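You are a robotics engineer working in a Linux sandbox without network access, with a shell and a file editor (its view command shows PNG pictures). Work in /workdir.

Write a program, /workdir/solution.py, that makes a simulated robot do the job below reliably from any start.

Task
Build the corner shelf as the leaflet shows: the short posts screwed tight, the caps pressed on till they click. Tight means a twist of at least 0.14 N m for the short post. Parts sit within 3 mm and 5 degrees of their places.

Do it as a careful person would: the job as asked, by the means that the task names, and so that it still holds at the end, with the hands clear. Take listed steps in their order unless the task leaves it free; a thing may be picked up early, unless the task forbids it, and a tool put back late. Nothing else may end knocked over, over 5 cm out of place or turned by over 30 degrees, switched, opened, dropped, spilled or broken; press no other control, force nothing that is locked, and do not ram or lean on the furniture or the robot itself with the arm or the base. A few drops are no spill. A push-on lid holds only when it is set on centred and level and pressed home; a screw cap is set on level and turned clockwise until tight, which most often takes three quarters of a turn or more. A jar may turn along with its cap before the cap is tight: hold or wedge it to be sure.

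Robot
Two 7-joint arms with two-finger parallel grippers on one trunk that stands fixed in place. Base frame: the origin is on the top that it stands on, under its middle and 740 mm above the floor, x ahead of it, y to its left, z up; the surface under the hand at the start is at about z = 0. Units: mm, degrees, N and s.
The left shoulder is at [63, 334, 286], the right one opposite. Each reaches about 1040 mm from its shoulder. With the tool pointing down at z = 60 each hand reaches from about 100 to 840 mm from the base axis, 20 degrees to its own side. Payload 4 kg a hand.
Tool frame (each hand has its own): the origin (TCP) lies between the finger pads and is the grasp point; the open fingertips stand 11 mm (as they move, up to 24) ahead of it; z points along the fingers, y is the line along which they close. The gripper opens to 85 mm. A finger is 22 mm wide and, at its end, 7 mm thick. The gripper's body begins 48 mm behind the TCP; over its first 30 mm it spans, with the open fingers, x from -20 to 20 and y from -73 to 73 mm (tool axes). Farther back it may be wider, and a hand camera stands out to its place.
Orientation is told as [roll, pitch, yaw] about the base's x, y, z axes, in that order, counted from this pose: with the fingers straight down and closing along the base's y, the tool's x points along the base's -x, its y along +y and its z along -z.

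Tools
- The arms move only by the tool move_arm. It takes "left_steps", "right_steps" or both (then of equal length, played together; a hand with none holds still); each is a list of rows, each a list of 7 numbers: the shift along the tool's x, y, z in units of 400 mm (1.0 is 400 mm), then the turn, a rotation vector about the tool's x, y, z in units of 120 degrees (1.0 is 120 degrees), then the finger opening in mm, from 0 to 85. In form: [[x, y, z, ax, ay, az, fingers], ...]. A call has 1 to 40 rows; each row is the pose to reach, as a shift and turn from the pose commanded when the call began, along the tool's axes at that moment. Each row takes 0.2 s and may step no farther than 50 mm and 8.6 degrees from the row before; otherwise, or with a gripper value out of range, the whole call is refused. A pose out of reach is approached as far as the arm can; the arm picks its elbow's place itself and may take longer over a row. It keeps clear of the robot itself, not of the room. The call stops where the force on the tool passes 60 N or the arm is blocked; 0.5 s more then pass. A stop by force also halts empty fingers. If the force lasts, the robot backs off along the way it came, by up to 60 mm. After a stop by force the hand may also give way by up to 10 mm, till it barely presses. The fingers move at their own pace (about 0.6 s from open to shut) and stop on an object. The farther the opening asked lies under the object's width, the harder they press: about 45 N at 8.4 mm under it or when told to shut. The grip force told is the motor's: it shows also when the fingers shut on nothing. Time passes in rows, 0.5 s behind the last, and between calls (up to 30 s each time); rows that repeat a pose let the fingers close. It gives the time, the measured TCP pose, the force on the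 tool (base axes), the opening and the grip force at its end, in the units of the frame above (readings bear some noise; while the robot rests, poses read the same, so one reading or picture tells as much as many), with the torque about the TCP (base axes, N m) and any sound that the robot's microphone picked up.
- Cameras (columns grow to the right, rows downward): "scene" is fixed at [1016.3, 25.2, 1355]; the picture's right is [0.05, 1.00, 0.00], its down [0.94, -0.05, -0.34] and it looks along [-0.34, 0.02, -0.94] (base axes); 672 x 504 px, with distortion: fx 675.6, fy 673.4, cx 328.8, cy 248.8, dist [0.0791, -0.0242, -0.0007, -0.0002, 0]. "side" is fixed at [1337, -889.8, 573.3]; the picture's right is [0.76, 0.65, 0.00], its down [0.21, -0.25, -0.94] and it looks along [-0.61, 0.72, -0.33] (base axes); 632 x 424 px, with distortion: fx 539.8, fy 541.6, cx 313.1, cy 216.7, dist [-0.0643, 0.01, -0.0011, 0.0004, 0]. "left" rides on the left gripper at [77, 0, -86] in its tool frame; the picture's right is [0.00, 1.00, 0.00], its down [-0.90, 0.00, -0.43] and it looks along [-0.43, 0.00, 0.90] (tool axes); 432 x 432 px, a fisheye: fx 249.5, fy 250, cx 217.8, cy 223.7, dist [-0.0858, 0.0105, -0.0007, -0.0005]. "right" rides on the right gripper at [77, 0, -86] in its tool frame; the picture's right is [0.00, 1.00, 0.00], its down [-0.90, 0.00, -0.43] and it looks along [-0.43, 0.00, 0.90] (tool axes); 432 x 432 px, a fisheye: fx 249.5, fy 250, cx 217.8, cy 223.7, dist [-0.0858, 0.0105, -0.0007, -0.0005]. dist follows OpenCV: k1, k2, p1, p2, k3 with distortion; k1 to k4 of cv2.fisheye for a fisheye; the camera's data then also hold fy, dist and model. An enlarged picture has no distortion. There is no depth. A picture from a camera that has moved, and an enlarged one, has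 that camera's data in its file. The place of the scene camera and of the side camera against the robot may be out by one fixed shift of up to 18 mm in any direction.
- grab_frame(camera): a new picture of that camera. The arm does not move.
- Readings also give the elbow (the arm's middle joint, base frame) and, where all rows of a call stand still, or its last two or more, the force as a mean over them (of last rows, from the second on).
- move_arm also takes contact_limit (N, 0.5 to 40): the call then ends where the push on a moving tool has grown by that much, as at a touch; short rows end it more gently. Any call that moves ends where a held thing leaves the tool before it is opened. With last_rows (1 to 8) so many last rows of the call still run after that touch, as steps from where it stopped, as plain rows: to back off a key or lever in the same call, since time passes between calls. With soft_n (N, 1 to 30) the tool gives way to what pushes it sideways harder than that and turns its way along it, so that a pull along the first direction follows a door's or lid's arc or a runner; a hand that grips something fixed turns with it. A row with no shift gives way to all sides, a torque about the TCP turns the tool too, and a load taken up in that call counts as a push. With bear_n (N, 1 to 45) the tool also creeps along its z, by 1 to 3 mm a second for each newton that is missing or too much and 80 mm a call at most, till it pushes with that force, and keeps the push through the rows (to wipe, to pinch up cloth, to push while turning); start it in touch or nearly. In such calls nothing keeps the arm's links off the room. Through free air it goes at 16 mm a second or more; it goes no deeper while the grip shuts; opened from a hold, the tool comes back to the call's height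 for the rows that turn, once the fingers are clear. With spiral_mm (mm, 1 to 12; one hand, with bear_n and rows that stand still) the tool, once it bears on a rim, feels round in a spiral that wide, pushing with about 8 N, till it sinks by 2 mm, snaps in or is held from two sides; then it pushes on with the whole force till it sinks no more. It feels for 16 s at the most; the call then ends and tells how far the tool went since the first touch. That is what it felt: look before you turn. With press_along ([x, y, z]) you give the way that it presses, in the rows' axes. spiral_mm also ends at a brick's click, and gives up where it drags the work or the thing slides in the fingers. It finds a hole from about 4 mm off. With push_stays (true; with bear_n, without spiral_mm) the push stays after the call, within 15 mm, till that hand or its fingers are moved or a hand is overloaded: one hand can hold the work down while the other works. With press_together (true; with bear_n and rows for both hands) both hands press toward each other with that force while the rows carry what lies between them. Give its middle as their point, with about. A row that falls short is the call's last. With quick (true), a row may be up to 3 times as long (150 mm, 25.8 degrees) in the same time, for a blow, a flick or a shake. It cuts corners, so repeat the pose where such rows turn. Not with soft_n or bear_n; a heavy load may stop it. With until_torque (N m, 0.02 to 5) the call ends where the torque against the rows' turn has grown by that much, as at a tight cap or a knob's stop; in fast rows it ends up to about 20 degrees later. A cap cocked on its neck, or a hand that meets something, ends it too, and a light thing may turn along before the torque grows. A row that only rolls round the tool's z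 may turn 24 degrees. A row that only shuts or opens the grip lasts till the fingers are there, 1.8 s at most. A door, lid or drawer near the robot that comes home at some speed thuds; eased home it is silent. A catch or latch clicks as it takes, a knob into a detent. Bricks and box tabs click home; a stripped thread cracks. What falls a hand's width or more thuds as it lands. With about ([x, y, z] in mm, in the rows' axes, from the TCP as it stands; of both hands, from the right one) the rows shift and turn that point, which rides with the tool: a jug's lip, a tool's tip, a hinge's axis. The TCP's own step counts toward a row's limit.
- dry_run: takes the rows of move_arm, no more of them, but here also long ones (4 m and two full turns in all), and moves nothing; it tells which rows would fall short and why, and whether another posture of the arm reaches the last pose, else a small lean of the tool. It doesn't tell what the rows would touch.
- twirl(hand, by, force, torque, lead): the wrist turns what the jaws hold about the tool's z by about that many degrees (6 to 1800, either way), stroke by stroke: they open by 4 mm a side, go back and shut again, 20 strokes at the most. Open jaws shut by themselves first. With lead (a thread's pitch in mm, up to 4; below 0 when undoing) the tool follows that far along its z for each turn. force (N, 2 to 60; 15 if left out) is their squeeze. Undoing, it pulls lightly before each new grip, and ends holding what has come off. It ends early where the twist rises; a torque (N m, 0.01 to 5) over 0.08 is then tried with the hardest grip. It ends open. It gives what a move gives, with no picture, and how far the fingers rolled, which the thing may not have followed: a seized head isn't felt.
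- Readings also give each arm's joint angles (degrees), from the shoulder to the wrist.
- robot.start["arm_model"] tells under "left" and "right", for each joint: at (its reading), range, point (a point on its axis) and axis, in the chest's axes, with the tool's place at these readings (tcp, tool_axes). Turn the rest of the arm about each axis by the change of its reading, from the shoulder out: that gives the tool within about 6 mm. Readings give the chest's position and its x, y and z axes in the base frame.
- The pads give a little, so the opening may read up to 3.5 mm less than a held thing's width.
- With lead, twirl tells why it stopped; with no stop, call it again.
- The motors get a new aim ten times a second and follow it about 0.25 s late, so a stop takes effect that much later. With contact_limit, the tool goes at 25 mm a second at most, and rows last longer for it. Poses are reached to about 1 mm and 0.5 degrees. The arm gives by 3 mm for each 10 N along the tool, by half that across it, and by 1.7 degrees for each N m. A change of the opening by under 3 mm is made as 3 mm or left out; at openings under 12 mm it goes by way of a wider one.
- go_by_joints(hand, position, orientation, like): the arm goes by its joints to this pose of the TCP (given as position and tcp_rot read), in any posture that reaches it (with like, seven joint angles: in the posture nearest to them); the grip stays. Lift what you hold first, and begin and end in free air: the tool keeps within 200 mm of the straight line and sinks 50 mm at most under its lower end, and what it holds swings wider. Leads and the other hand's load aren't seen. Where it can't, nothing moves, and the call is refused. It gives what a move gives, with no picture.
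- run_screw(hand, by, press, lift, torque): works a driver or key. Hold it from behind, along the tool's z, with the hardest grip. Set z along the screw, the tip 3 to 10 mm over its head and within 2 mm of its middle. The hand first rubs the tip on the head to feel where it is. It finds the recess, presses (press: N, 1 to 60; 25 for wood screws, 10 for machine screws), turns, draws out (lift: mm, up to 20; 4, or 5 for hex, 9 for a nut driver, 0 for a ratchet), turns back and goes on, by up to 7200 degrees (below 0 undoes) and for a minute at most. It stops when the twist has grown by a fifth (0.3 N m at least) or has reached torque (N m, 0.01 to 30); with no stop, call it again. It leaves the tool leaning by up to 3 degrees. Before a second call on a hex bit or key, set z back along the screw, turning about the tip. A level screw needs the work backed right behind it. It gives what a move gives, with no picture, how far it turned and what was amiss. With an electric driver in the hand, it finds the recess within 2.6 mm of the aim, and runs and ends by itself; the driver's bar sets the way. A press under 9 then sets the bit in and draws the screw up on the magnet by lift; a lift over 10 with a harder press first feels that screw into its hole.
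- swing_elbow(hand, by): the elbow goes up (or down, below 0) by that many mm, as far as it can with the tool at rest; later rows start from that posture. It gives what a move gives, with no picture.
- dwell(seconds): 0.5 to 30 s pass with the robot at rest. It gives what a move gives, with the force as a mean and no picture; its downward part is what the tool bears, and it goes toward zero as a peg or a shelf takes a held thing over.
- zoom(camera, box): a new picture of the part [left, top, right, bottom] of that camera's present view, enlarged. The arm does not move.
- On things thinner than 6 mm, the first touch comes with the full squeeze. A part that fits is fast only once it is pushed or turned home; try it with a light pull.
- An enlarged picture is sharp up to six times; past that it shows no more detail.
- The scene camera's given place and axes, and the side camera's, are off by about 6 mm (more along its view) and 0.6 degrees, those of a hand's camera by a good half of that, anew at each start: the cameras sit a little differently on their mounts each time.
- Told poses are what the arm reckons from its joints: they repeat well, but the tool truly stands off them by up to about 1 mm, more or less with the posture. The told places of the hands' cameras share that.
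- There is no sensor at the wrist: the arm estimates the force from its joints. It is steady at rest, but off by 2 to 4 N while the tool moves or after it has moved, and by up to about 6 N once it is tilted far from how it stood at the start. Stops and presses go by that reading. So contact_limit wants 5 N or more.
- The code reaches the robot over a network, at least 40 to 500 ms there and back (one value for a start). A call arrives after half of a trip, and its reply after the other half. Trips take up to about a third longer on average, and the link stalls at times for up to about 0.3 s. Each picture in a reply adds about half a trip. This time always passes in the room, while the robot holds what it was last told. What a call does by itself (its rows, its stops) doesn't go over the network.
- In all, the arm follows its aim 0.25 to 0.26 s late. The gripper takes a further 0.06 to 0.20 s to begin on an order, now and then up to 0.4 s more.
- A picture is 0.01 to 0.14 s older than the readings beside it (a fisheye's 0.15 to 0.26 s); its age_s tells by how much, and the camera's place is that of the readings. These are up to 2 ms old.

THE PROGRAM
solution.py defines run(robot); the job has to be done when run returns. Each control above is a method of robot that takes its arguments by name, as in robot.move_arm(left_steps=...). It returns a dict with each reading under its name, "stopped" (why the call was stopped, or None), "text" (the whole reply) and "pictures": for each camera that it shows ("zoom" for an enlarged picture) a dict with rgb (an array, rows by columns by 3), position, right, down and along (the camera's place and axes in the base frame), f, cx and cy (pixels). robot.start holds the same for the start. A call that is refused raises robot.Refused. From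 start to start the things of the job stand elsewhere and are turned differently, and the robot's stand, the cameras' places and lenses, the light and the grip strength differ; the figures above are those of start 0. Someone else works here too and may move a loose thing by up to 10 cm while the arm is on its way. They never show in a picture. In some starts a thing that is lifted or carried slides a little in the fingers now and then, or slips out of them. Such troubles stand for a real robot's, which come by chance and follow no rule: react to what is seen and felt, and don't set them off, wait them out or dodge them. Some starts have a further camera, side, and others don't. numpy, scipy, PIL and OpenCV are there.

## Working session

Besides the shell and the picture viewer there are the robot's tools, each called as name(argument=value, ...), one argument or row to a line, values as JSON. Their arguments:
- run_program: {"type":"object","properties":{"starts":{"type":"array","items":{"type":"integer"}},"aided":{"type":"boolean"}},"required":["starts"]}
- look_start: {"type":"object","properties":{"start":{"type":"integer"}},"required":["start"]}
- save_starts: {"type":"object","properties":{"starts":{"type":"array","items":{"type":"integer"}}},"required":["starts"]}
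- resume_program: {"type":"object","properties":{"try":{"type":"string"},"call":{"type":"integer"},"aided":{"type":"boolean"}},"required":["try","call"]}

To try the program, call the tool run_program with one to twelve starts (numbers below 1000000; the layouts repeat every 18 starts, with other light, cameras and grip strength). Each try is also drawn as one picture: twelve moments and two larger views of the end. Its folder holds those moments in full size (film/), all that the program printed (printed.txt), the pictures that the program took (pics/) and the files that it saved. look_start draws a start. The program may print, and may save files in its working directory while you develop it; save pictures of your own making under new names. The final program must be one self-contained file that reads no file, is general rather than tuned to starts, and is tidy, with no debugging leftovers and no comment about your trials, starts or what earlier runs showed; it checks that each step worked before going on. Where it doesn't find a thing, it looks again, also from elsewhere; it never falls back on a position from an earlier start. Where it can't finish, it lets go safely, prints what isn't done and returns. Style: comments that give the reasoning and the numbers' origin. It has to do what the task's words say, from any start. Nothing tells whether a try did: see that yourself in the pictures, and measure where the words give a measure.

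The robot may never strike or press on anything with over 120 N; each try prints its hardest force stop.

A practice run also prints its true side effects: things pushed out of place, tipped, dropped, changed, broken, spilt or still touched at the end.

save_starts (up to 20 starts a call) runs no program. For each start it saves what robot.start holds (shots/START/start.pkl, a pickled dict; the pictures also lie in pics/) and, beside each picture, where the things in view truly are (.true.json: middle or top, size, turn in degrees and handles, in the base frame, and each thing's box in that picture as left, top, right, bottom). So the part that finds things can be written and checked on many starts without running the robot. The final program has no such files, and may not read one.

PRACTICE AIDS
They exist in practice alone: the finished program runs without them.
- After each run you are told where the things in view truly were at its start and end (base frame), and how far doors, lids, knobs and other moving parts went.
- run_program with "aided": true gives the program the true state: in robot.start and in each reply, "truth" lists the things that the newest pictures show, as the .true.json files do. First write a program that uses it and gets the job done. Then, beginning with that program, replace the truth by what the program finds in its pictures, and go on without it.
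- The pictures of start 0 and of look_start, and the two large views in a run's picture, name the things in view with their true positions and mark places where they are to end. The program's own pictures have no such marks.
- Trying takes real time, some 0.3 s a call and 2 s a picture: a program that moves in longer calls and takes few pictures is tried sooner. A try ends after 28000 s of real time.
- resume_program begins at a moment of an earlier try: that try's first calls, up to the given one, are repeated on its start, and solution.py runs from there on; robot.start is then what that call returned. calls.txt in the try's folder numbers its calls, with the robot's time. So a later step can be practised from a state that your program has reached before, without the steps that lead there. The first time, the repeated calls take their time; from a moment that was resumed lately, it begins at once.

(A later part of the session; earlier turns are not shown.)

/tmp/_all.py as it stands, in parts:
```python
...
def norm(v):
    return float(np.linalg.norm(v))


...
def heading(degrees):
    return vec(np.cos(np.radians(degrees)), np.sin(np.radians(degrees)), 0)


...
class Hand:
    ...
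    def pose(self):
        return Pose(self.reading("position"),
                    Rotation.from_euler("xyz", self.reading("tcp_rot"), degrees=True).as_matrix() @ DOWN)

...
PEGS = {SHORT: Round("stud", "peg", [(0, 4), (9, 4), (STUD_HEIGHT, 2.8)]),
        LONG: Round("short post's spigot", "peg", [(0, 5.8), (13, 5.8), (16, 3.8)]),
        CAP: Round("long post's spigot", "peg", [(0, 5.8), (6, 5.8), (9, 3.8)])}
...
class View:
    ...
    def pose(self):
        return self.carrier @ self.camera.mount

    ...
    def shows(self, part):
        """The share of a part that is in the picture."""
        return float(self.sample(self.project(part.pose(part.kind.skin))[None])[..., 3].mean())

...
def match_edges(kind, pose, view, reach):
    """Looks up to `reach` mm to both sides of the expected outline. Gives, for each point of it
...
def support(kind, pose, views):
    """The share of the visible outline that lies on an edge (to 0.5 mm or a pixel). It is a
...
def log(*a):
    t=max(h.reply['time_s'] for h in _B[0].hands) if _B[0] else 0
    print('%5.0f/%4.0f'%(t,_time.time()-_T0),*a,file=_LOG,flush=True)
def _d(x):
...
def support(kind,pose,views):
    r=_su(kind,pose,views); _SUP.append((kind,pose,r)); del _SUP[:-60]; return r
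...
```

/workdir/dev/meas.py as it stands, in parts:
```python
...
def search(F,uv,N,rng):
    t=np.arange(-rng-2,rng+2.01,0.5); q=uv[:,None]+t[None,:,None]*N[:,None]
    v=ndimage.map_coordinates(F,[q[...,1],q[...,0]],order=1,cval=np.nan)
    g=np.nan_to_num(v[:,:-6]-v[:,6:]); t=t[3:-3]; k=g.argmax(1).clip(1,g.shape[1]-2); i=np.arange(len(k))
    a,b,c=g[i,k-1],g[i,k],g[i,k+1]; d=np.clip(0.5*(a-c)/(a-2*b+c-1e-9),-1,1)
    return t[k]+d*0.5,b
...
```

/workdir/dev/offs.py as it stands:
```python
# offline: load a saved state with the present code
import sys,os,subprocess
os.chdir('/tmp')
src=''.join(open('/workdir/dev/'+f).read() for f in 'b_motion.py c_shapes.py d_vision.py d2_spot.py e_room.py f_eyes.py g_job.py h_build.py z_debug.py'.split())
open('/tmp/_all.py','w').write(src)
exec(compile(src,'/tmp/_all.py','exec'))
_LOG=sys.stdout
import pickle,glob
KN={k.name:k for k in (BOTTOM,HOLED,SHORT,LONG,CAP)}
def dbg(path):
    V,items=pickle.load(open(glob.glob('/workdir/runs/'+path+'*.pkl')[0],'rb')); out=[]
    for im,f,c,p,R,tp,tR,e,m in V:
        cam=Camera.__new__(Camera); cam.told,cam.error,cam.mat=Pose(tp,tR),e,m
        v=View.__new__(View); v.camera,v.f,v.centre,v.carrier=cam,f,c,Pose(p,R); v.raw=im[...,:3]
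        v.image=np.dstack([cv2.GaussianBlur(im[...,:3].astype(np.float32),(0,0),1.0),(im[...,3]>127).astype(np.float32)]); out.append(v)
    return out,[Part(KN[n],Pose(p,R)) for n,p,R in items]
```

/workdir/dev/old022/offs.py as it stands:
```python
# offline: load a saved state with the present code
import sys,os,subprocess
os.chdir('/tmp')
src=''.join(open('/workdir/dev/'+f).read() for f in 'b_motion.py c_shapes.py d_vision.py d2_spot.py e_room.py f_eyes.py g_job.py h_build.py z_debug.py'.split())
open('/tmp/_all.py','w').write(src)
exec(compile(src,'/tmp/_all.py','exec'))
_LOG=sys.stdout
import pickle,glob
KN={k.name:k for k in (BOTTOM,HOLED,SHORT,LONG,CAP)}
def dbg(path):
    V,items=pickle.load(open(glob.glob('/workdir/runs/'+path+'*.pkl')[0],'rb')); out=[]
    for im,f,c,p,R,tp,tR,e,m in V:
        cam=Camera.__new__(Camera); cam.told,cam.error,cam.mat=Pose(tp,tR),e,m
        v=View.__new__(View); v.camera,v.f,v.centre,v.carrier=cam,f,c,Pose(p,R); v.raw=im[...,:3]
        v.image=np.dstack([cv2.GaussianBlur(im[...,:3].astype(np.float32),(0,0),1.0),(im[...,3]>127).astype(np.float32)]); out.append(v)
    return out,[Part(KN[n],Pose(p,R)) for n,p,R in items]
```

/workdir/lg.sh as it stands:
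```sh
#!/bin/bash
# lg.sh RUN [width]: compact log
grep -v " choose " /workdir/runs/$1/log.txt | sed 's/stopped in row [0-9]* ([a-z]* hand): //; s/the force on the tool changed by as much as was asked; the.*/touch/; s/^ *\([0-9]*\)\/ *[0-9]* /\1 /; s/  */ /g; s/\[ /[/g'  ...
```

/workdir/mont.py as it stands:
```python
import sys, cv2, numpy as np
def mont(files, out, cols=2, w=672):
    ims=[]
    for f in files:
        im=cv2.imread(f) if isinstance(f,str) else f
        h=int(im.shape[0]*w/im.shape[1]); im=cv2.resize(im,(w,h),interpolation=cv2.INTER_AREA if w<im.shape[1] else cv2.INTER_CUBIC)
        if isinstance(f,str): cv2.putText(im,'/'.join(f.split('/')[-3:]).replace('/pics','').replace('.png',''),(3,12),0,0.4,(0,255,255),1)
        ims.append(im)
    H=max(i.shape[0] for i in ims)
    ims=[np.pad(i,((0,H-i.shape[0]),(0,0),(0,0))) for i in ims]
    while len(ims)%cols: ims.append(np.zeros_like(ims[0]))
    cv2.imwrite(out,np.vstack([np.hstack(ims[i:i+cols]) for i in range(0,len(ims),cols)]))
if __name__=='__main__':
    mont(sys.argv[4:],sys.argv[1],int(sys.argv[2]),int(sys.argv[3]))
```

View /tmp/m.png

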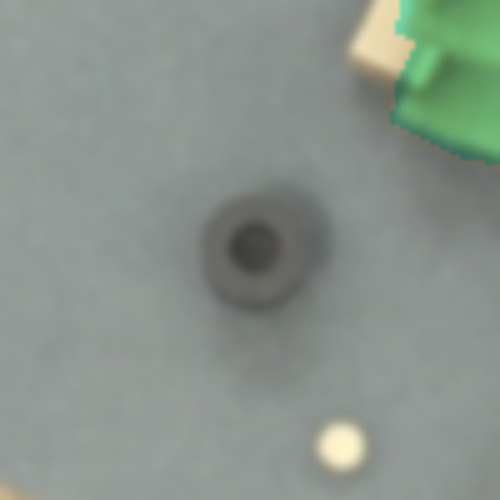

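```bash
cd /workdir && ./lg.sh 027_start203 200 | sed -n 91,158p; ls runs/027_start203/dbg | grep jpg | sed -n 38,70p | tr '\n' ' '
```

```text
1080 === WORK 5 long post
1095 inspect [[550.1 349.5 14.8], 25] => [L[550.2 349.2 72.2] t0 b-117] #39 (17s)
1114 approach [left, L[549.9 349.4 72.2] t0 b-117, P[550.2 349.2 92.3] lean0 cam-140, 37.80] => None l0.5 TRUE-l [0.1 0.6 -0.2] t0 y90.0 #40 (14s)
1117 take [left P[549.5 349.4 92.4] lean0 cam-140 -> P[342. -46. 188.5] lean0 cam-180 open 38/38] => None (23.5, array([-21.9, 38.8, -31.5, 92. , 23.3, 55.4, 122.8])) (18s)
1117 SOUND move_arm [('heard', 'thud')]
1121 play left {} 18 goal [342. -46. 240.5] at [402.1 69.5 237.8] F [-0.2 1.3 -1.2] w 0.0 T [-2.5 -0.6 0.4] stop: the held thing left the tool; the commanded pose is now the | heard: thud
1121 set_on [long post] => RAISED (45s)
1121 TROUBLE Mishap('the left hand was stopped on its way: the held thing left the tool; the commanded pose is now the measured one') 
1121 STATE f492 call 492
1134 survey_tiers [] => None [H[386.3 -253.5 49.3] t0 b0] #41 (10s)
1134 clear_shelf [] => None (0s)
1149 review [left] => None h0.41[320.1 -67.8 101.7] h0.83[315.8 -72.1 101.8] l0.00 l0.00 l0.00 #42 (15s)
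1174 inspect [[549.9 349.4 14.8], 45.00] => [] #43 (16s)
1186 inspect [[372.9 204.8 14.8], 45.00] => [L[373.2 204.8 27.2] t90 b180, C[382.9 225.5 28.1] t90 b90] #44 (11s)
1186 survey [long post] => None [L[550.1 284.5 72.1] t0 b-62, L[550.2 219.2 72.1] t0 b117, C[581.9 100.4 24.6] t0 b-117, C[561.7 -96.3 24.5] t0 b-10, H[386.3 -253.5 49.3] t0 b0, L[373.2 204.8 27.2] t9
1186 STATE c537 call 537
1186 === WORK 5 long post
1202 inspect [[550.1 284.5 14.8], 25] => [L[549.9 284.3 72.1] t0 b-4] #45 (13s)
1221 approach [left, L[550. 284.5 72.1] t0 b-4, P[549.9 284.3 92.3] lean0 cam-142, 37.80] => None l0.5 TRUE-l [0. 0.5 -0.1] t0 y90.0 #46 (12s)
1224 take [left P[549.7 284.8 91.7] lean0 cam-142 -> P[341.8 -46.1 188.5] lean0 cam-180 open 38/38] => None (23.5, array([-25. , 46.8, -53.5, 90.8, 41.1, 63.8, 103.3])) (17s)
1231 look_in_hand [left] => None st 0.33 0.32 wide 0.39 | t0->0 shift [0. -0.1 0.9] | TRUE-l [0.4 -0.2 -1. ] t1 y52.0 #47 (2s)
1240 feel -51.0 went -34.6 True
1241 sound_out [left, long post, P[340.6 -45.2 186.6] lean0 cam-180] => 1.43 peg s0.55[340.7 -45.3 111.3]TRUE-s [0.3 0.3 -31.3] t0 y46.0 (11s)
1249 feel -23.0 went -20.0 True
1252 let_go [left] => None (4s)
1252 set_on [long post] => None (71s)
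1261 review [left] => None h0.41[318.1 -71. 98.1] h0.87[315.7 -72.1 102.4] l0.84[341. -45.8 111.7] l0.00 l0.00 #48 (13s)
1261 STATE c584 call 584
1261 === WORK 6 long post
1278 inspect [[550.2 219.2 14.8], 25] => [L[550.3 219.3 72.1] t0 b-26] #49 (13s)
1290 approach [left, L[550.3 219.6 72.1] t0 b-26, P[550.3 219.3 92.3] lean0 cam-153, 37.80] => None l0.5 TRUE-l [-0.3 0.4 -0.1] t0 y90.0 #50 (10s)
1294 take [left P[548.2 220.4 91.3] lean0 cam-153 -> P[456.7 -45.9 188.5] lean0 cam-180 open 38/38] => None (24.1, array([-17.9, 48.8, -55.4, 88.5, 42.7, 65.3, 107. ])) (19s)
1302 look_in_hand [left] => RAISED #51 (6s)
1302 set_on [long post] => RAISED (49s)
1302 TROUBLE Mishap('a long post is not to be seen in the left hand') 
1302 STATE f611 call 611
1310 look_in_hand [left] => None st 0.63 0.63 wide 0.66 | t0->0 shift [-0.1 0.1 0. ] | TRUE-l [-0.3 -0.1 -0.7] t0 y90.0 #52 (3s)
1314 feel -12.0 went 0.9 True
1317 let_go [left] => None (9s)
1317 set_down [left P[548.2 220.4 91.3] lean0 cam-153 -> P[548.2 220.4 91.3] lean0 cam-153 open 38/38] => None L[547.3 221.2 80. ] t0 b117 (23s)
1328 survey_tiers [] => None [H[386.4 -253.4 49.8] t0 b0] #53 (6s)
1328 clear_shelf [] => None (0s)
1342 review [left] => None h0.33[320.3 -67.3 102.2] h0.88[315.9 -72. 101.7] l0.75[341.1 -45.6 111.8] l0.00 l0.00 #54 (17s)
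1350 survey [long post] => None [C[581.9 100.4 24.6] t0 b-117, C[561.7 -96.3 24.5] t0 b-10, L[373.2 204.8 27.2] t90 b180, C[382.9 225.5 28.1] t90 b90, L[547.3 221.2 80. ] t0 b117, H[386.4 -253.4 49.8]
1350 STATE c649 call 649
1350 === WORK 6 long post
1369 inspect [[547.3 221.2 14.8], 25] => [L[550.5 219.2 72.1] t0 b-108] #56 (15s)
1385 approach [left, L[550.5 219.4 72.1] t0 b-108, P[550.5 219.2 92.3] lean0 cam-157, 37.80] => None l0.5 TRUE-l [0.5 -0.4 -0.1] t0 y65.0 #57 (12s)
1388 take [left P[550.9 219.2 92.7] lean0 cam-157 -> P[456.9 -45.7 188.5] lean0 cam-150 open 38/38] => None (23.1, array([-22. , 56. , -68.6, 88.2, 53.6, 73.5, 102.8])) (17s)
1394 look_in_hand [left] => None st 0.45 0.46 wide 0.50 | t0->0 shift [0. 0. 1.1] | TRUE-l [0.2 0.4 -1.4] t0 y72.0 #58 (3s)
1402 feel -51.0 went -34.4 True
1404 sound_out [left, long post, P[455.5 -45.3 186.5] lean0 cam-150] => 1.57 peg s0.57[455.2 -45.4 111.3]TRUE-s [0.8 0.4 -31.3] t0 y-104.0 (14s)
1412 feel -23.0 went -20.2 True
1414 let_go [left] => None (4s)
1414 set_on [long post] => None (78s)
1423 review [left] => None h0.30[320.3 -68. 101. ] h0.91[316. -72.1 101.5] l0.88[341.1 -45.9 111.2] l0.34[457. -41.9 111.1] l0.00 #59 (12s)
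1423 STATE c695 call 695
1423 === WORK 7 long post
1437 inspect [[373.2 204.8 14.8], 25] => [L[373.5 205.1 27.1] t90 b180, C[381.6 228.6 28.1] t90 b90] #60 (14s)
1437 drag_clear [L[373.5 205.1 27.1] t90 b180] => RAISED (4s)
1437 set_on [long post] => RAISED (34s)
1437 TROUBLE Mishap('there is no room to grip a long post') 
1437 STATE f703 call 703
1464 survey_tiers [] => None [H[386.3 -253.4 49.7] t0 b0] #61 (5s)
1464 clear_shelf [] => None (0s)
1478 review [left] => None h0.52[320.5 -72. 101.9] h0.85[316.1 -72. 101.9] l0.85[341.4 -45.5 111.7] l0.71[455.8 -45.2 111.8] l0.00 #62 (14s)
1486 survey [long post] => None [C[581.9 100.4 24.6] t0 b-117, C[561.7 -96.3 24.5] t0 b-10, L[373.5 205.1 27.1] t90 b180, C[381.6 228.6 28.1] t90 b90, H[386.3 -253.4 49.7] t0 b0] #63 (16s)
1486 STATE c732 call 732
038_review.jpg 039_inspect.jpg 040_approach.jpg 041_survey_tiers.jpg 042_review.jpg 043_inspect.jpg 044_inspect.jpg 045_inspect.jpg 046_approach.jpg 047_look_in_hand.jpg 048_review.jpg 049_inspect.jpg 050_approach.jpg 051_look_in_hand.jpg 052_look_in_hand.jpg 053_survey_tiers.jpg 054_review.jpg 055_survey.jpg 056_inspect.jpg 057_approach.jpg 058_look_in_hand.jpg 059_review.jpg 060_inspect.jpg 061_survey_tiers.jpg 062_review.jpg 063_survey.jpg 064_inspect.jpg 065_survey_tiers.jpg 066_review.jpg 067_survey.jpg 068_inspect.jpg 069_survey_tiers.jpg 070_review.jpg 
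```

```bash
cd /workdir && python3 mont.py /tmp/m.png 2 620 runs/027_start203/dbg/060_inspect.jpg runs/027_start203/dbg/051_look_in_hand.jpg runs/027_start203/dbg/047_look_in_hand.jpg runs/027_start203/dbg/044_inspect.jpg
```

```text
(no output)
```

View /tmp/m.png

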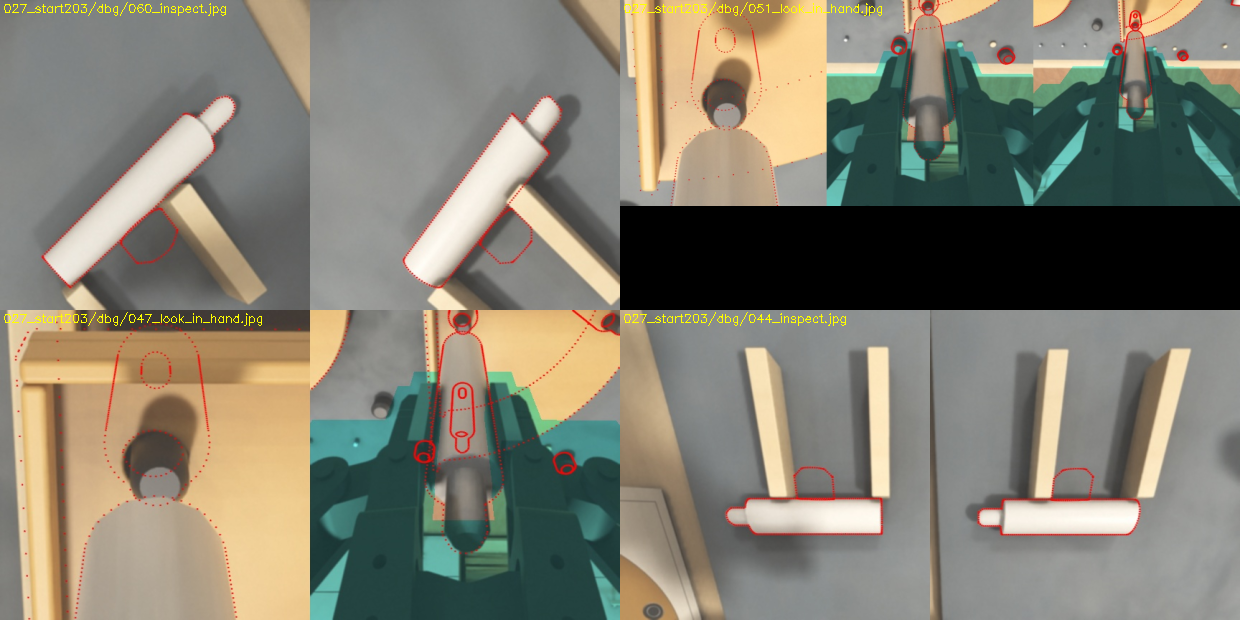

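```bash
cd /workdir && for r in runs/02[5-7]*; do echo -n "$(basename $r): "; grep TROUBLE $r/log.txt | sed "s/.*Mishap(.//; s/the commanded.*//; s/.) *$//" | cut -c1-75 | uniq -c | tr -s ' ' | tr '\n' ';'; echo; done; grep -h "look_in_hand" runs/02[5-7]*/log.txt | grep "TRUE-l" | grep -o "st [0-9.]*" | sort | uniq -c | awk '{printf "%s:%s ", $3,$1}'
```

```text
025_start0: 
025_start12: 
025_start13:  1 no cap is to be seen;
025_start14:  1 a short post is no longer where it was;
025_start15:  4 a holed tier did not come up; 1 the fingers met something on their way to a holed tier; 1 a holed tier is no longer where it was; 2 the fingers met something on their way to a holed tier; 1 a holed tier is no longer where it was; 1 no cap is to be seen;
025_start16: 
025_start17: 
025_start3: 
025_start6:  1 a long post is not to be seen in the left hand; 1 a cap is no longer where it was; 1 a cap is not home;
025_start9: 
026_start100:  1 the right hand was stopped on its way: stopped in row 12 (right hand): the ;
026_start101:  1 a bottom tier is no longer where it was; 5 the bottom tier does not lie as it should;
026_start102: 
026_start103:  1 the left hand was stopped on its way: stopped in row 10 (left hand): the he; 1 no cap is to be seen; 1 a cap is no longer where it was;
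026_start104:  6 the right hand did not get to its goal;
026_start105:  1 no cap is to be seen;
026_start106: 
026_start107: 
026_start108:  1 a cap is no longer where it was;
026_start109: 
026_start110: 
026_start111:  3 the right hand did not get to its goal;
027_start101:  1 a holed tier does not go over the spigots;
027_start104: 
027_start202:  1 a short post did not come up;
027_start203:  1 the left hand was stopped on its way: stopped in row 14 (left hand): the he; 1 a long post is not to be seen in the left hand; 6 there is no room to grip a long post;
027_start204:  1 the right hand was stopped on its way: stopped in row 12 (right hand): the ; 6 a cap is no longer where it was;
027_start205:  1 the fingers met something on their way to a short post; 1 no cap is to be seen;
027_start206:  1 the left hand was stopped on its way: stopped in row 4 (left hand): the hel;
027_start207: 
027_start208:  1 no cap is to be seen;
027_start209:  1 the right hand was stopped on its way: stopped in row 9 (right hand): the h; 1 a short post does not go onto its stud; 5 the bottom tier does not lie as it should;
027_start210:  1 a holed tier does not go over the spigots; 1 a cap is no longer where it was;
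027_start211:  1 no cap is to be seen;
0.23:1 0.30:1 0.33:1 0.34:1 0.35:1 0.39:1 0.41:1 0.43:1 0.44:1 0.45:2 0.47:1 0.48:2 0.49:4 0.50:1 0.51:3 0.52:1 0.53:3 0.54:1 0.56:3 0.57:1 0.58:1 0.59:2 0.60:2 0.61:2 0.62:4 0.63:1 0.64:4 0.65:5 0.66:2 0.67:1 0.68:1 0.69:1 0.71:5 0.72:1 0.73:3 0.74:4 0.75:2 0.76:1 0.77:2 0.78:6 0.79:1 0.80:1 0.81:5 0.82:4 0.85:1 0.91:1 
```

```bash
cd /workdir && ./lg.sh 026_start111 260 | grep -B7 "TROUBLE" | head -40; echo ----; ./lg.sh 027_start101 200 | grep -B16 -A3 "TROUBLE"; echo ----; ./lg.sh 027_start210 200 | grep -B14 -m1 "TROUBLE"; echo; ./lg.sh 027_start202 200 | grep -B5 -A5 "TROUBLE";  ./lg.sh 027_start205 200 | grep -B4 -A1 -m1 "TROUBLE"
```

```text
30 NOREACH right 51 P[397.1 302.6 212.5] lean0 cam-90 [66.9 41.9 20.8 28.3 -15. 111.1 -146.6] right hand would fall short: row 5, 6, 7, 8, 9, 10, 11, 12, 13, 14, 15, 16, 25, 26 (row 5: joint 6, 7 at its end (1 is at the shoulder); short by 9.0 mm and 15.
34 play right {} 11 goal [397.1 302.6 212.5] at [388.6 285.3 211.5] F [-0.3 0.5 -1.5] w 85.0 T [0.7 -1.4 0.1] stop: | right hand out of reach, approached as far as the arm can: row 10 (row 10: joint 4 at its end (1 is at the shoulder); short by 9.0 mm and 0.0 
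34 NOREACH right 5 P[397.1 302.6 212.5] lean0 cam-90 [62. 70.3 18.8 1.7 -18.8 107.9 -151.6] right hand would fall short: row 4, 5 (row 4: joint 4 at its end (1 is at the shoulder); short by 8.0 mm and 0.0 degrees; no clear posture reaches the last pose
34 NOREACH right 51 P[397.1 302.6 212.5] lean0 cam-90 [62. 70.3 18.8 1.7 -18.8 107.9 -151.6] right hand would fall short: row 5, 6, 7, 8, 9, 10, 11, 12, 13, 14, 15, 16, 25, 26 (row 5: joint 7 at its end (1 is at the shoulder); short by 1.0 mm and 18.0 d
36 play right {} 5 goal [397.1 302.6 212.5] at [387.7 285.7 212.9] F [-0.9 -1.8 -1.2] w 85.0 T [3.8 -2.7 1.1] stop: | right hand out of reach, approached as far as the arm can: row 4 (row 4: joint 4 at its end (1 is at the shoulder); short by 8.0 mm and 0.0 de
36 calibrate [right, P[381.7 221.8 30. ] lean180 cam-1] => RAISED (14s)
36 set_up [] => RAISED (29s)
36 TROUBLE Mishap('the right hand did not get to its goal') 
--
64 NOREACH right 51 P[397. 302.6 212.5] lean0 cam-90 [66.6 41.5 18.7 28.9 -13.3 110.6 -146.9] right hand would fall short: row 5, 6, 7, 8, 9, 10, 11, 12, 13, 14, 15, 16, 25, 26 (row 5: joint 6, 7 at its end (1 is at the shoulder); short by 9.0 mm and 15.
68 play right {} 11 goal [397. 302.6 212.5] at [387.8 285. 211.7] F [-1.8 -0.1 0.1] w 85.0 T [0.3 -3.5 -0.6] stop: | right hand out of reach, approached as far as the arm can: row 10 (row 10: joint 4 at its end (1 is at the shoulder); short by 9.0 mm and 0.0 d
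68 NOREACH right 5 P[397. 302.6 212.5] lean0 cam-90 [62.3 69.6 17.1 3.5 -16.9 106.9 -151.4] right hand would fall short: row 4, 5 (row 4: joint 4 at its end (1 is at the shoulder); short by 8.0 mm and 0.0 degrees; no clear posture reaches the last pose
68 NOREACH right 51 P[397. 302.6 212.5] lean0 cam-90 [62.3 69.6 17.1 3.5 -16.9 106.9 -151.4] right hand would fall short: row 5, 6, 7, 8, 9, 10, 11, 12, 13, 14, 15, 16, 25, 26 (row 5: joint 7 at its end (1 is at the shoulder); short by 1.0 mm and 18.0 d
70 play right {} 5 goal [397. 302.6 212.5] at [388.7 285.8 212.3] F [-0.1 -1.3 0.1] w 85.0 T [2.1 -1.3 0. ] stop: | right hand out of reach, approached as far as the arm can: row 4 (row 4: joint 4 at its end (1 is at the shoulder); short by 8.0 mm and 0.0 degr
70 calibrate [right, P[381.6 221.9 30. ] lean180 cam-1] => RAISED (15s)
70 set_up [] => RAISED (20s)
70 TROUBLE Mishap('the right hand did not get to its goal') 
--
99 NOREACH right 51 P[397.1 302.6 212.5] lean0 cam-90 [66.5 41.9 18.5 28. -13. 111.2 -147.4] right hand would fall short: row 5, 6, 7, 8, 9, 10, 11, 12, 13, 14, 15, 16, 25, 26 (row 5: joint 6, 7 at its end (1 is at the shoulder); short by 9.0 mm and 15.
102 play right {} 11 goal [397.1 302.6 212.5] at [387.9 285.2 211.7] F [-0.9 -0.4 -1.3] w 85.0 T [1.3 -1.5 0.1] stop: | right hand out of reach, approached as far as the arm can: row 10 (row 10: joint 4 at its end (1 is at the shoulder); short by 9.0 mm and 0.
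102 NOREACH right 5 P[397.1 302.6 212.5] lean0 cam-90 [62.2 70. 20. 2.4 -19.8 107.6 -151.6] right hand would fall short: row 4, 5 (row 4: joint 4 at its end (1 is at the shoulder); short by 9.0 mm and 0.0 degrees; no clear posture reaches the last pose
102 NOREACH right 50 P[397.1 302.6 212.5] lean0 cam-90 [62.2 70. 20. 2.4 -19.8 107.6 -151.6] right hand would fall short: row 4, 5, 6, 7, 8, 9, 10, 11, 12, 13, 14, 15, 24, 25 (row 4: joint 7 at its end (1 is at the shoulder); short by 0.0 mm and 11.0 de
104 play right {} 5 goal [397.1 302.6 212.5] at [388.3 284.5 212.1] F [-1.9 -0.6 -1.8] w 85.0 T [1.6 -3.8 0.3] stop: | right hand out of reach, approached as far as the arm can: row 4 (row 4: joint 4 at its end (1 is at the shoulder); short by 9.0 mm and 0.0 d
104 calibrate [right, P[381.6 221.9 30. ] lean180 cam-1] => RAISED (19s)
104 set_up [] => RAISED (25s)
104 TROUBLE Mishap('the right hand did not get to its goal') 
----
1025 review [right] => None b0.51[370.4 -18.5 21.3] b0.85[366.2 -18.3 21.4] s0.67[391.5 8.5 32.3] s0.43[506.9 8.4 31.6] s0.60[391.6 123.3 33.2] #31 (16s)
1048 approach [left, B[437.1 52.6 31.9] t0 b0, P[438.2 -15.6 58.8] lean0 cam0, 19.00] => None b0.0 #32 (17s)
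1054 square_up [] => True (26s)
1070 review [right] => None b0.88[365.9 -17.4 21.9] b0.90[365.9 -17.4 21.8] s0.66[391.7 9.1 32.5] s0.49[506.7 8.2 32.2] s0.60[392.4 123.4 33. ] #33 (15s)
1084 inspect_tier [[439.2 -205.8 51.9], [43.1 23.1]] => H[440.1 -203. 48.9] t0 b-1 #34 (13s)
1102 approach [right, H[437.6 -203.5 48.9] t0 b-0, P[439.1 -272.5 75.8] lean0 cam-1, 19.00] => None h0.1 TRUE-h [12.4 13.5 4.1] t0 y90.0 #35 (18s)
1106 take [right P[436.6 -273.7 75.4] lean1 cam0 -> P[437.7 -15.8 138.3] lean0 cam-0 open 19/19] => None (4.7, array([22.3, 26. , 18.6, 114.8, -12. , 41.3, 3.8])) (23s)
1111 look_in_hand [right] => None st 0.00 0.00 wide 0.59 SLID | t0->3 shift [-1.6 -1.3 2.6] | TRUE-h [1.3 0.3 -4. ] t1 y90.0 #36 (7s)
1120 feel -34.0 went -1.6 True
1121 look_in_hand [right] => None st 0.52 0.53 wide 0.52 | t0->0 shift [-0.1 -0. -0.1] | TRUE-h [0.8 0.5 -3.1] t2 y90.0 #37 (11s)
1129 look_in_hand [right] => None st 0.53 0.54 wide 0.63 | t0->0 shift [0. -0. -0.] | TRUE-h [1.5 1. -3.1] t2 y90.0 #38 (6s)
1138 feel -34.0 went -2.4 True
1139 look_in_hand [right] => None st 0.53 0.52 wide 0.56 | t0->0 shift [-0. -0. -0.] | TRUE-h [1. 0.5 -3.3] t2 y90.0 #39 (10s)
1147 look_in_hand [right] => None st 0.54 0.54 wide 0.62 | t0->0 shift [0. 0. -0.] | TRUE-h [1. 0.5 -3.7] t2 y90.0 #40 (6s)
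1158 feel -34.0 went -24.1 True
1160 look_in_hand [right] => None st 0.50 0.49 wide 0.51 | t0->0 shift [-0.1 0.1 -0.1] | TRUE-h [0.7 0.6 -3.7] t2 y90.0 #41 (8s)
1164 TROUBLE Mishap('a holed tier does not go over the spigots') 
1164 STATE f487 call 487
1172 look_in_hand [right] => None st 0.64 0.64 wide 0.84 | t3->3 shift [0.1 0. 0. ] | TRUE-h [0.8 0.7 -3.1] t1 y90.0 #42 (5s)
1178 feel -12.0 went -2.0 True
----
992 review [left] => None b0.49[319.3 -70. 22. ] b0.86[315.1 -69.7 22.3] s0.62[340.6 -43.2 32.9] s0.51[456. -43.8 32.7] s0.61[341.4 71.5 32.8] #34 (13s)
992 square_up [] => False (0s)
1001 inspect_tier [[386.2 256.5 46.8], [38. 18.]] => H[388.5 256.7 48.8] t0 b-0 #35 (11s)
1016 approach [left, H[386.9 256.6 48.8] t0 b0, P[388. 187.2 75.7] lean0 cam-0, 19.00] => None h0.3 TRUE-h [13.1 13.4 4.2] t0 y90.0 #36 (14s)
1019 take [left P[387.6 186.6 74.4] lean0 cam0 -> P[386.7 -67.6 138.2] lean0 cam-0 open 19/19] => None (4.7, array([22.5, 22.7, -1.4, 119.3, 1. , 37.9, -24.8])) (18s)
1024 look_in_hand [left] => None st 0.11 0.11 wide 0.69 SLID | t0->2 shift [-1.4 -0.6 1.9] | TRUE-h [1.4 1. -3.3] t0 y90.0 #37 (4s)
1033 feel -34.0 went -26.5 True
1034 look_in_hand [left] => None st 0.56 0.58 wide 0.61 | t0->0 shift [-0. 0. -0.] | TRUE-h [1.6 0.6 -2.8] t2 y90.0 #38 (8s)
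1040 look_in_hand [left] => None st 0.62 0.65 wide 0.73 | t0->0 shift [-0. 0. -0.1] | TRUE-h [1.1 1. -3.3] t1 y89.0 #39 (5s)
1049 feel -34.0 went -25.6 True
1050 look_in_hand [left] => None st 0.63 0.62 wide 0.62 | t0->0 shift [-0. 0. 0.1] | TRUE-h [1.2 0.1 -2.8] t2 y90.0 #40 (6s)
1056 look_in_hand [left] => None st 0.59 0.59 wide 0.78 | t0->0 shift [-0. -0. -0.1] | TRUE-h [1.5 1. -3.4] t1 y90.0 #41 (4s)
1065 feel -34.0 went -25.0 True
1066 look_in_hand [left] => None st 0.61 0.61 wide 0.63 | t0->0 shift [0. -0. 0.] | TRUE-h [1.6 1.2 -2.7] t2 y90.0 #42 (6s)
1069 TROUBLE Mishap('a holed tier does not go over the spigots') 

192 inspect [[603.5 -379.7 14.9], 25] => [S[603.5 -379.8 26.6] t90 b171] #11 (18s)
207 approach [right, S[603.5 -379.9 26.6] t90 b171, P[589.4 -377.5 43.5] lean37 cam-9, 37.20] => None s0.8 TRUE-s [0.5 -0.1 0.4] t90 y80.0 #12 (14s)
210 play right {} 4 goal [589.6 -377.3 83. ] at [589.3 -377.5 83. ] F [0.5 -0.8 -0.3] w 0.0 T [-1. 1.2 -0.1] stop: the held thing left the tool; the commanded pose is now the | 
210 take [right P[589.5 -377.4 42.9] lean37 cam-9 -> P[402.9 -56.3 99.2] lean53 cam-45 open 37/37] => RAISED (19s)
210 set_on [short post] => RAISED (63s)
210 TROUBLE Mishap('a short post did not come up') 
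210 STATE f152 call 152
219 survey_tiers [] => None [H[435.6 256.1 48.1] t0 b-0, H[435.6 -253.5 46.2] t1 b0] #13 (5s)
219 clear_shelf [] => None (0s)
230 review [right] => None b0.29[367.4 -69.6 19.1] b0.72[364.9 -70.2 22.9] s0.00 s0.00 s0.00 #14 (18s)
250 inspect [[603.5 -379.9 14.9], 45.00] => [S[604.1 -369.2 26.9] t90 b170] #15 (13s)
772 play right {'contact_limit': 10} 6 goal [534.3 155.7 42.6] at [534.8 156.5 46. ] F [-1.2 -0.2 7.4] w 36.5 T [-0.5 1.6 0.1] stop: | 
772 approach [right, S[537.2 155.1 27.1] t90 b180, P[534.9 155.3 42. ] lean45 cam-0, 37.20] => RAISED #28 (18s)
772 take [right P[534.9 155.3 42. ] lean45 cam-0 -> P[396.7 109.1 87.3] lean45 cam-60 open 37/37] => RAISED (18s)
772 set_on [short post] => RAISED (136s)
772 TROUBLE Mishap('the fingers met something on their way to a short post') 
772 STATE f332 call 332
```

```bash
cd /workdir && grep -h "look_in_hand" runs/02[5-7]*/log.txt | grep "TRUE-h" | sed 's/.*None st/st/' | cut -c1-110 | awk 'NR%1==0' | head -150 | awk '{print}' | sed 's/  */ /g' | awk '/SLID|FAR/{n++; print} END{print n, NR}'; python3 mont.py /tmp/m.png 1 1200 runs/027_start210/dbg/037_look_in_hand.jpg; grep calibrate runs/027_start210/log.txt | cut -c1-260
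```

```text
st 0.00 0.04 wide 0.72 SLID | t0->1 shift [ 0.2 -0.6 -1.6] | TRUE-h [-0.1 0.6 1.3] t0 y90.0 #61 (4s)
st 0.14 0.15 wide 0.75 SLID | t0->0 shift [0.3 0.1 1.2] | TRUE-h [-0.1 0.1 0.5] t0 y90.0 #62 (6s)
st 0.23 0.22 wide 0.76 SLID | t0->1 shift [-0.5 -1.1 -2. ] | TRUE-h [0.3 0.5 0.6] t1 y90.0 #52 (5s)
st 0.24 0.24 wide 0.71 SLID | t0->1 shift [-0.4 -0.3 3.7] | TRUE-h [ 0.5 0.7 -1.3] t0 y90.0 #53 (7s)
st 0.10 0.10 wide 0.73 SLID | t0->1 shift [-0. -0.3 -1.5] | TRUE-h [0.3 0.4 0.4] t1 y90.0 #58 (5s)
st 0.01 0.01 wide 0.65 SLID | t4->3 shift [-1. -0.6 8. ] | TRUE-h [ 0.6 -0.3 0.2] t3 y90.0 #30 (4s)
st 0.03 0.03 wide 0.60 SLID | t4->3 shift [-1.1 -1. 8. ] | TRUE-h [-0.1 -0.2 0.3] t4 y90.0 #37 (4s)
st 0.02 0.02 wide 0.57 SLID | t3->5 shift [-1.5 1. 7.2] | TRUE-h [ 0.6 -0.5 1. ] t4 y88.0 #44 (4s)
st 0.08 0.08 wide 0.64 SLID | t3->4 shift [ 0.1 -0.5 8.8] | TRUE-h [ 0.9 0.1 -0. ] t4 y88.0 #51 (4s)
st 0.10 0.10 wide 0.68 SLID | t0->1 shift [-0.2 0.9 -5.1] | TRUE-h [ 0.5 -0.1 -0.2] t1 y91.0 #64 (5s)
st 0.10 0.10 wide 0.50 SLID | t0->4 shift [-0.1 1.3 3.8] | TRUE-h [0.5 0.1 0.5] t4 y91.0 #106 (4s)
st 0.17 0.18 wide 0.73 SLID | t0->0 shift [-0.2 -0.8 -1. ] | TRUE-h [ 0.7 0.7 -0.4] t1 y90.0 #52 (5s)
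st 0.51 0.54 wide 0.74 SLID | t0->1 shift [0.5 0.2 0.7] | TRUE-h [ 0.3 0.8 -0.2] t1 y90.0 #53 (8s)
st 0.15 0.15 wide 0.67 SLID | t0->1 shift [-0.4 -0.6 -0.3] | TRUE-h [ 1.3 0.4 -0.4] t1 y91.0 #33 (5s)
st 0.31 0.30 wide 0.67 SLID | t0->0 shift [-0.4 -0.6 -0.7] | TRUE-h [-0.1 0.4 -0. ] t0 y90.0 #51 (6s)
st 0.15 0.18 wide 0.59 SLID | t0->1 shift [-0.4 -0.2 -0.6] | TRUE-h [ 0.8 -1. 0. ] t1 y90.0 #36 (5s)
st 0.13 0.13 wide 0.65 SLID | t0->0 shift [-0.4 0.3 -1.5] | TRUE-h [0.6 0. 0.4] t1 y90.0 #54 (4s)
st 0.07 0.07 wide 0.77 SLID | t0->0 shift [-0.1 -0.2 -2.5] | TRUE-h [0.2 0.3 0. ] t1 y90.0 #51 (6s)
st 0.19 0.19 wide 0.69 SLID | t0->0 shift [-0.5 -0.7 0. ] | TRUE-h [ 0.8 0.4 -0.4] t0 y90.0 #30 (6s)
st 0.09 0.10 wide 0.76 SLID | t0->2 shift [ 0. -0.3 -7.9] | TRUE-h [-0.3 0. 0.4] t2 y89.0 #54 (7s)
st 0.02 0.02 wide 0.66 SLID | t0->1 shift [ 0. 0. -3.8] | TRUE-h [ 0.3 -0.4 -0.7] t0 y89.0 #34 (4s)
st 0.09 0.10 wide 0.75 SLID | t0->1 shift [-0.3 -0.6 -0.8] | TRUE-h [ 0.9 -0.6 0.5] t1 y89.0 #59 (4s)
st 0.40 0.42 wide 0.75 SLID | t0->1 shift [0.5 0.3 0.5] | TRUE-h [ 0.6 -0.4 0.2] t1 y89.0 #60 (7s)
st 0.22 0.23 wide 0.69 SLID | t0->1 shift [ 0.2 1.2 -0.9] | TRUE-h [-0.4 -0.7 -0.3] t1 y89.0 #32 (5s)
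st 0.09 0.09 wide 0.73 SLID | t0->1 shift [-0.1 -0.8 -0.3] | TRUE-h [ 1. 0.6 -0.2] t0 y90.0 #33 (5s)
st 0.16 0.16 wide 0.73 SLID | t0->1 shift [-0.2 -0.1 -1.2] | TRUE-h [-0.2 -0.2 -0.3] t1 y90.0 #51 (4s)
st 0.31 0.33 wide 0.72 SLID | t0->1 shift [-0.1 -0.9 0.4] | TRUE-h [ 0.7 1. -1.1] t0 y90.0 #34 (9s)
st 0.00 0.00 wide 0.59 SLID | t0->3 shift [-1.6 -1.3 2.6] | TRUE-h [ 1.3 0.3 -4. ] t1 y90.0 #36 (7s)
st 0.13 0.13 wide 0.46 SLID | t0->3 shift [-0.4 -0.8 -1.8] | TRUE-h [-0.5 1.2 0.7] t0 y90.0 #53 (6s)
st 0.15 0.15 wide 0.79 SLID | t0->1 shift [-0.4 -0.2 -0.8] | TRUE-h [ 0.6 0.7 -0.3] t1 y90.0 #71 (5s)
st 0.12 0.12 wide 0.70 SLID | t0->0 shift [-0.2 0.2 -0.8] | TRUE-h [ 0.4 -0.6 -0.2] t0 y90.0 #58 (5s)
st 0.13 0.11 wide 0.67 SLID | t0->1 shift [-0.6 -0.4 -0.5] | TRUE-h [ 0.3 -0.4 -0.8] t1 y90.0 #31 (5s)
st 0.05 0.05 wide 0.72 SLID | t0->1 shift [-1. 0. -1.1] | TRUE-h [0.9 0.3 0.5] t1 y90.0 #49 (5s)
st 0.30 0.30 wide 0.73 SLID | t0->1 shift [-1. -0.9 -0.7] | TRUE-h [ 0.6 1. -0.2] t1 y90.0 #60 (5s)
st 0.30 0.32 wide 0.74 SLID | t0->1 shift [0.6 0.3 0.6] | TRUE-h [0.4 0.7 0.3] t1 y90.0 #61 (11s)
st 0.06 0.06 wide 0.69 SLID | t0->1 shift [-0.2 0.2 -1.1] | TRUE-h [ 0.2 -0.2 -0.2] t1 y90.0 #59 (4s)
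st 0.40 0.50 wide 0.76 SLID | t0->1 shift [-0.1 -1. -0.9] | TRUE-h [1. 0.4 0.6] t0 y90.0 #52 (6s)
st 0.49 0.51 wide 0.72 SLID | t0->1 shift [0.6 0.2 0.9] | TRUE-h [-0.1 0.4 0.6] t1 y90.0 #53 (8s)
st 0.11 0.27 wide 0.71 SLID | t0->0 shift [ 0.5 -0.8 -0.4] | TRUE-h [-0.2 0.2 0.2] t0 y90.0 #50 (5s)
st 0.11 0.11 wide 0.69 SLID | t0->2 shift [-1.4 -0.6 1.9] | TRUE-h [ 1.4 1. -3.3] t0 y90.0 #37 (4s)
st 0.06 0.06 wide 0.77 SLID | t0->1 shift [-0.5 -0.5 -0. ] | TRUE-h [ 0.5 -0. -0.9] t0 y90.0 #54 (4s)
st 0.05 0.06 wide 0.75 SLID | t0->1 shift [-0.7 -0.6 -1.2] | TRUE-h [ 0.4 -0.3 0.1] t1 y90.0 #72 (4s)
st 0.14 0.13 wide 0.72 SLID | t0->1 shift [ 0.1 0.7 -1.3] | TRUE-h [ 0.2 -0. 0.3] t1 y90.0 #36 (5s)
st 0.34 0.35 wide 0.76 SLID | t0->1 shift [-0.4 -1. -0.6] | TRUE-h [ 2.1 -0.2 0.5] t0 y90.0 #54 (5s)
st 0.22 0.23 wide 0.72 SLID | t0->0 shift [0.6 0.2 0.8] | TRUE-h [1.2 0.1 1. ] t0 y90.0 #55 (7s)
45 142
   52/  48 calibrate [right, P[329.3 -69.   23. ] lean180 cam-0] => P[315.  -69.7  22.9] lean180 cam-0 (array([-0.3, -0.3, -1.4,  0.1,  0.5, -0.2]), 'b0.72[315.  -69.7  22.9] h0.50[315.  -69.7  22.9]')  (33s)
   83/  82 calibrate [left, P[329.3 -69.   23. ] lean180 cam-0] => P[315.2 -69.9  22.7] lean180 cam-0 (array([-0.2,  0.6, -9.8,  0.5,  0.1,  0.1]), 'b0.71[315.2 -69.9  22.7] h0.48[315.2 -69.9  22.7]')  (35s)
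```

View /tmp/m.png

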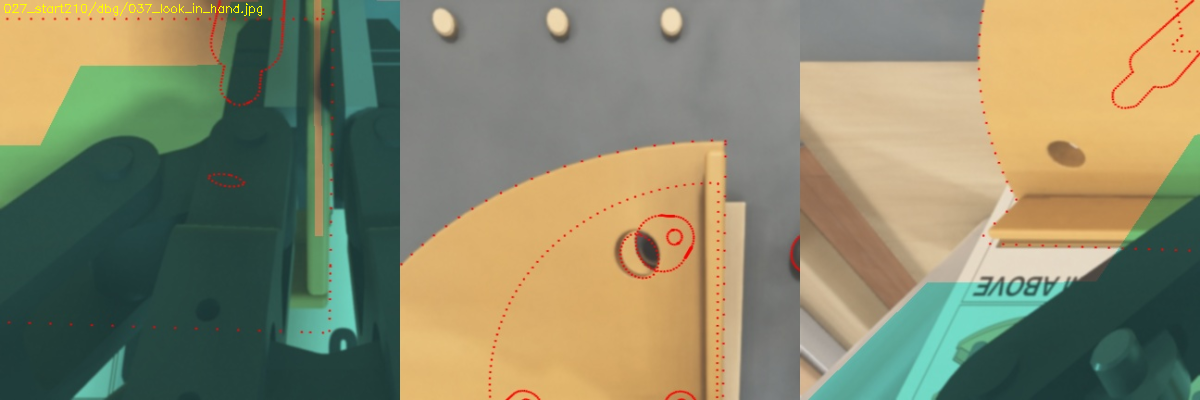

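```bash
cd /workdir && grep -h "feel " runs/02[3-7]*/log.txt | sed 's/.*feel //' | awk '{k=$1; v=int(-$3/2)*2; c[k" "v" "$4]++} END{for(i in c) print i, c[i]}' | sort -k1,1n -k2,2n | awk '{ if($1!=p){printf "\n%s: ",$1; p=$1}; printf "%s%s x%s  ",$2,($3=="True"?"":"F"),$4}'; echo; grep -n "feel -[34][0-9].0 went -\?[0-9]\.[0-9] " runs/02*/log.txt
```

```text
-51.0: 30 x1  32 x1  34 x81  36 x12  
-46.0: 26 x3  28 x13  30 x85  
-44.0: 26 x3  28 x87  30 x2  
-34.0: 0 x1  2 x1  24 x3  26 x2  28 x10  30 x21  
-27.0: 14 x1  22 x17  24F x5  24 x8  26F x1  
-23.0: 2 x1  6 x5  18 x18  20F x5  20 x66  
-18.0: 2 x4  4 x28  6 x3  8 x39  10 x26  12 x1  
-17.0: 6 x23  8 x36  
-16.0: 2 x1  10 x68  12 x22  14 x1  
-14.0: 8 x1  
-12.0: 0 x2  2 x2  4 x9  6 x27  8F x2  8 x41  
runs/027_start101/log.txt:97: 1120/1557    feel -34.0 went -1.6 True
runs/027_start101/log.txt:100: 1138/1597    feel -34.0 went -2.4 True
```

```bash
cd /workdir && cat > /tmp/a2.py <<'E'
exec(open('/workdir/dev/offs.py').read())
import re
rows=[]
def even(kind,pose,views):
    out=[]
    for view in views:
        slack = max(0.5, norm(view.pose.p - pose.p) / view.f)
        way, quality,_,cam = match_edges(kind, pose, view, 2 * slack)
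        q=quality*np.exp(-0.5*(way/slack)**2); n=-cam[:,:2]
        if len(q)<5: out.append(0); continue
        hs=[q[n@heading(a)[:2]>0.38] for a in range(0,360,30)]
        out.append(min(h.mean() if len(h)>4 else 1 for h in hs))
    return float(np.mean(out))
for run in sorted(glob.glob('/workdir/runs/02[5-7]*')):
    seen=set()
    for line_ in open(run+'/log.txt'):
        m=re.search(r' inspect \[\[\s*(\S+)\s+(\S+)\s+(\S+?)\s*\], (\S+)\] => \[(.*)\].*#(\d+)',line_)
        if not m: continue
        c=np.array([float(m.group(i)) for i in (1,2,3)]); half=float(m.group(4)); n=int(m.group(6))
        try: views,parts=dbg(run.split('/')[-1]+'/dbg/%03d'%n)
        except Exception as e: continue
        views=views[-2:]
        for p in parts:
            off=p.middle-c
            if p.kind in PEGS and np.abs(off[:2]).max()<half+8 and -25<off[2]<75:
                key=(p.kind.name,*np.round(p.middle/8))
                if min(v.shows(p) for v in views)<0.6: continue
                rows.append((p.kind.name,support(p.kind,p.pose,views),even(p.kind,p.pose,views),run.split('/')[-1],n,_d(p)))
pickle.dump(rows,open('/tmp/merits.pkl','wb'))
for k in ('cap','short post','long post'):
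    r=sorted(x for x in rows if x[0]==k); s=np.array([x[1] for x in r]); print(k,len(r),np.percentile(s,[2,5,10,25,50,75]).round(2)*100)
    for x in r:
        if x[1]<0.55 and (k=='cap' or x[1]<0.47): print('   %.2f %.2f'%x[1:3],*x[3:])
E
python3 /tmp/a2.py
```

```text
cap 228 [35. 59. 63. 68. 74. 78.]
   0.25 0.00 027_start203 60 C[381.6 228.6  28.1] t90 b90
   0.29 0.00 027_start203 76 C[382.7 225.5  28.1] t90 b90
   0.32 0.00 027_start203 72 C[382.8 225.4  28.1] t90 b91
   0.33 0.00 027_start203 80 C[382.7 225.4  28.1] t90 b90
   0.34 0.00 027_start203 68 C[382.9 225.2  28.1] t90 b90
   0.36 0.00 027_start203 64 C[382.7 225.5  28.1] t90 b90
   0.40 0.00 027_start203 44 C[382.9 225.5  28.1] t90 b90
   0.42 0.00 027_start204 62 C[355.9 -12.6 234. ] t74 b-179
   0.54 0.31 027_start209 5 C[548.7 296.6  24.5] t0 b30
short post 243 [ 9. 36. 47. 58. 67. 74.]
   0.00 0.00 027_start204 78 S[390.   21.4  80.3] t0 b-128
   0.00 0.00 027_start204 74 S[390.   21.4  80.3] t0 b-128
   0.00 0.00 027_start204 70 S[390.   21.4  80.3] t0 b-128
   0.00 0.00 027_start204 86 S[390.   21.4  80.3] t0 b-128
   0.00 0.00 027_start204 82 S[390.   21.4  80.3] t0 b-128
   0.11 0.05 026_start103 49 S[392.4 122.5  80.5] t0 b-111
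   0.24 0.06 025_start17 11 S[ 684.6 -319.8   18.9] t79 b177
   0.32 0.12 025_start9 11 S[ 681.2 -272.6   19.5] t79 b162
   0.33 0.15 027_start210 11 S[ 632.2 -341.3   19.5] t79 b-170
   0.34 0.15 026_start102 11 S[ 632.5 -341.5   18.9] t79 b-170
   0.34 0.17 025_start12 11 S[ 633.  -341.4   18.7] t79 b-170
   0.35 0.17 026_start107 10 S[ 684.2 -319.2   18.2] t78 b178
   0.36 0.19 026_start108 27 S[ 462.2 -303.9   26.2] t90 b128
   0.38 0.16 027_start207 11 S[ 681.3 -272.6   18.7] t79 b162
   0.39 0.16 025_start12 8 S[ 632.6 -341.2   19.6] t80 b-170
   0.41 0.19 026_start110 21 S[ 693.5 -136.6   17.2] t108 b-8
   0.43 0.13 025_start0 14 S[ 464.2 -301.5   26.2] t90 b128
   0.43 0.25 027_start211 26 S[513.1 -95.9  26.5] t90 b180
   0.43 0.22 025_start17 6 S[ 684.7 -319.7   18.8] t79 b178
   0.44 0.19 025_start0 31 S[ 463.  -304.7   26.2] t90 b127
   0.46 0.25 026_start102 8 S[ 632.4 -341.6   18.7] t79 b-170
   0.47 0.31 027_start204 7 S[ 683.1 -201.7   19.2] t78 b174
   0.47 0.28 027_start202 27 S[ 525.2 -108.1   26.8] t90 b10
long post 207 [62. 66. 69. 77. 83. 86.]
```

```bash
cd /workdir && python3 mont.py /tmp/m.png 2 640 runs/025_start17/dbg/011_inspect.jpg runs/025_start9/dbg/011_inspect.jpg runs/027_start210/dbg/011_inspect.jpg runs/026_start108/dbg/027_inspect.jpg
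```

```text
(no output)
```

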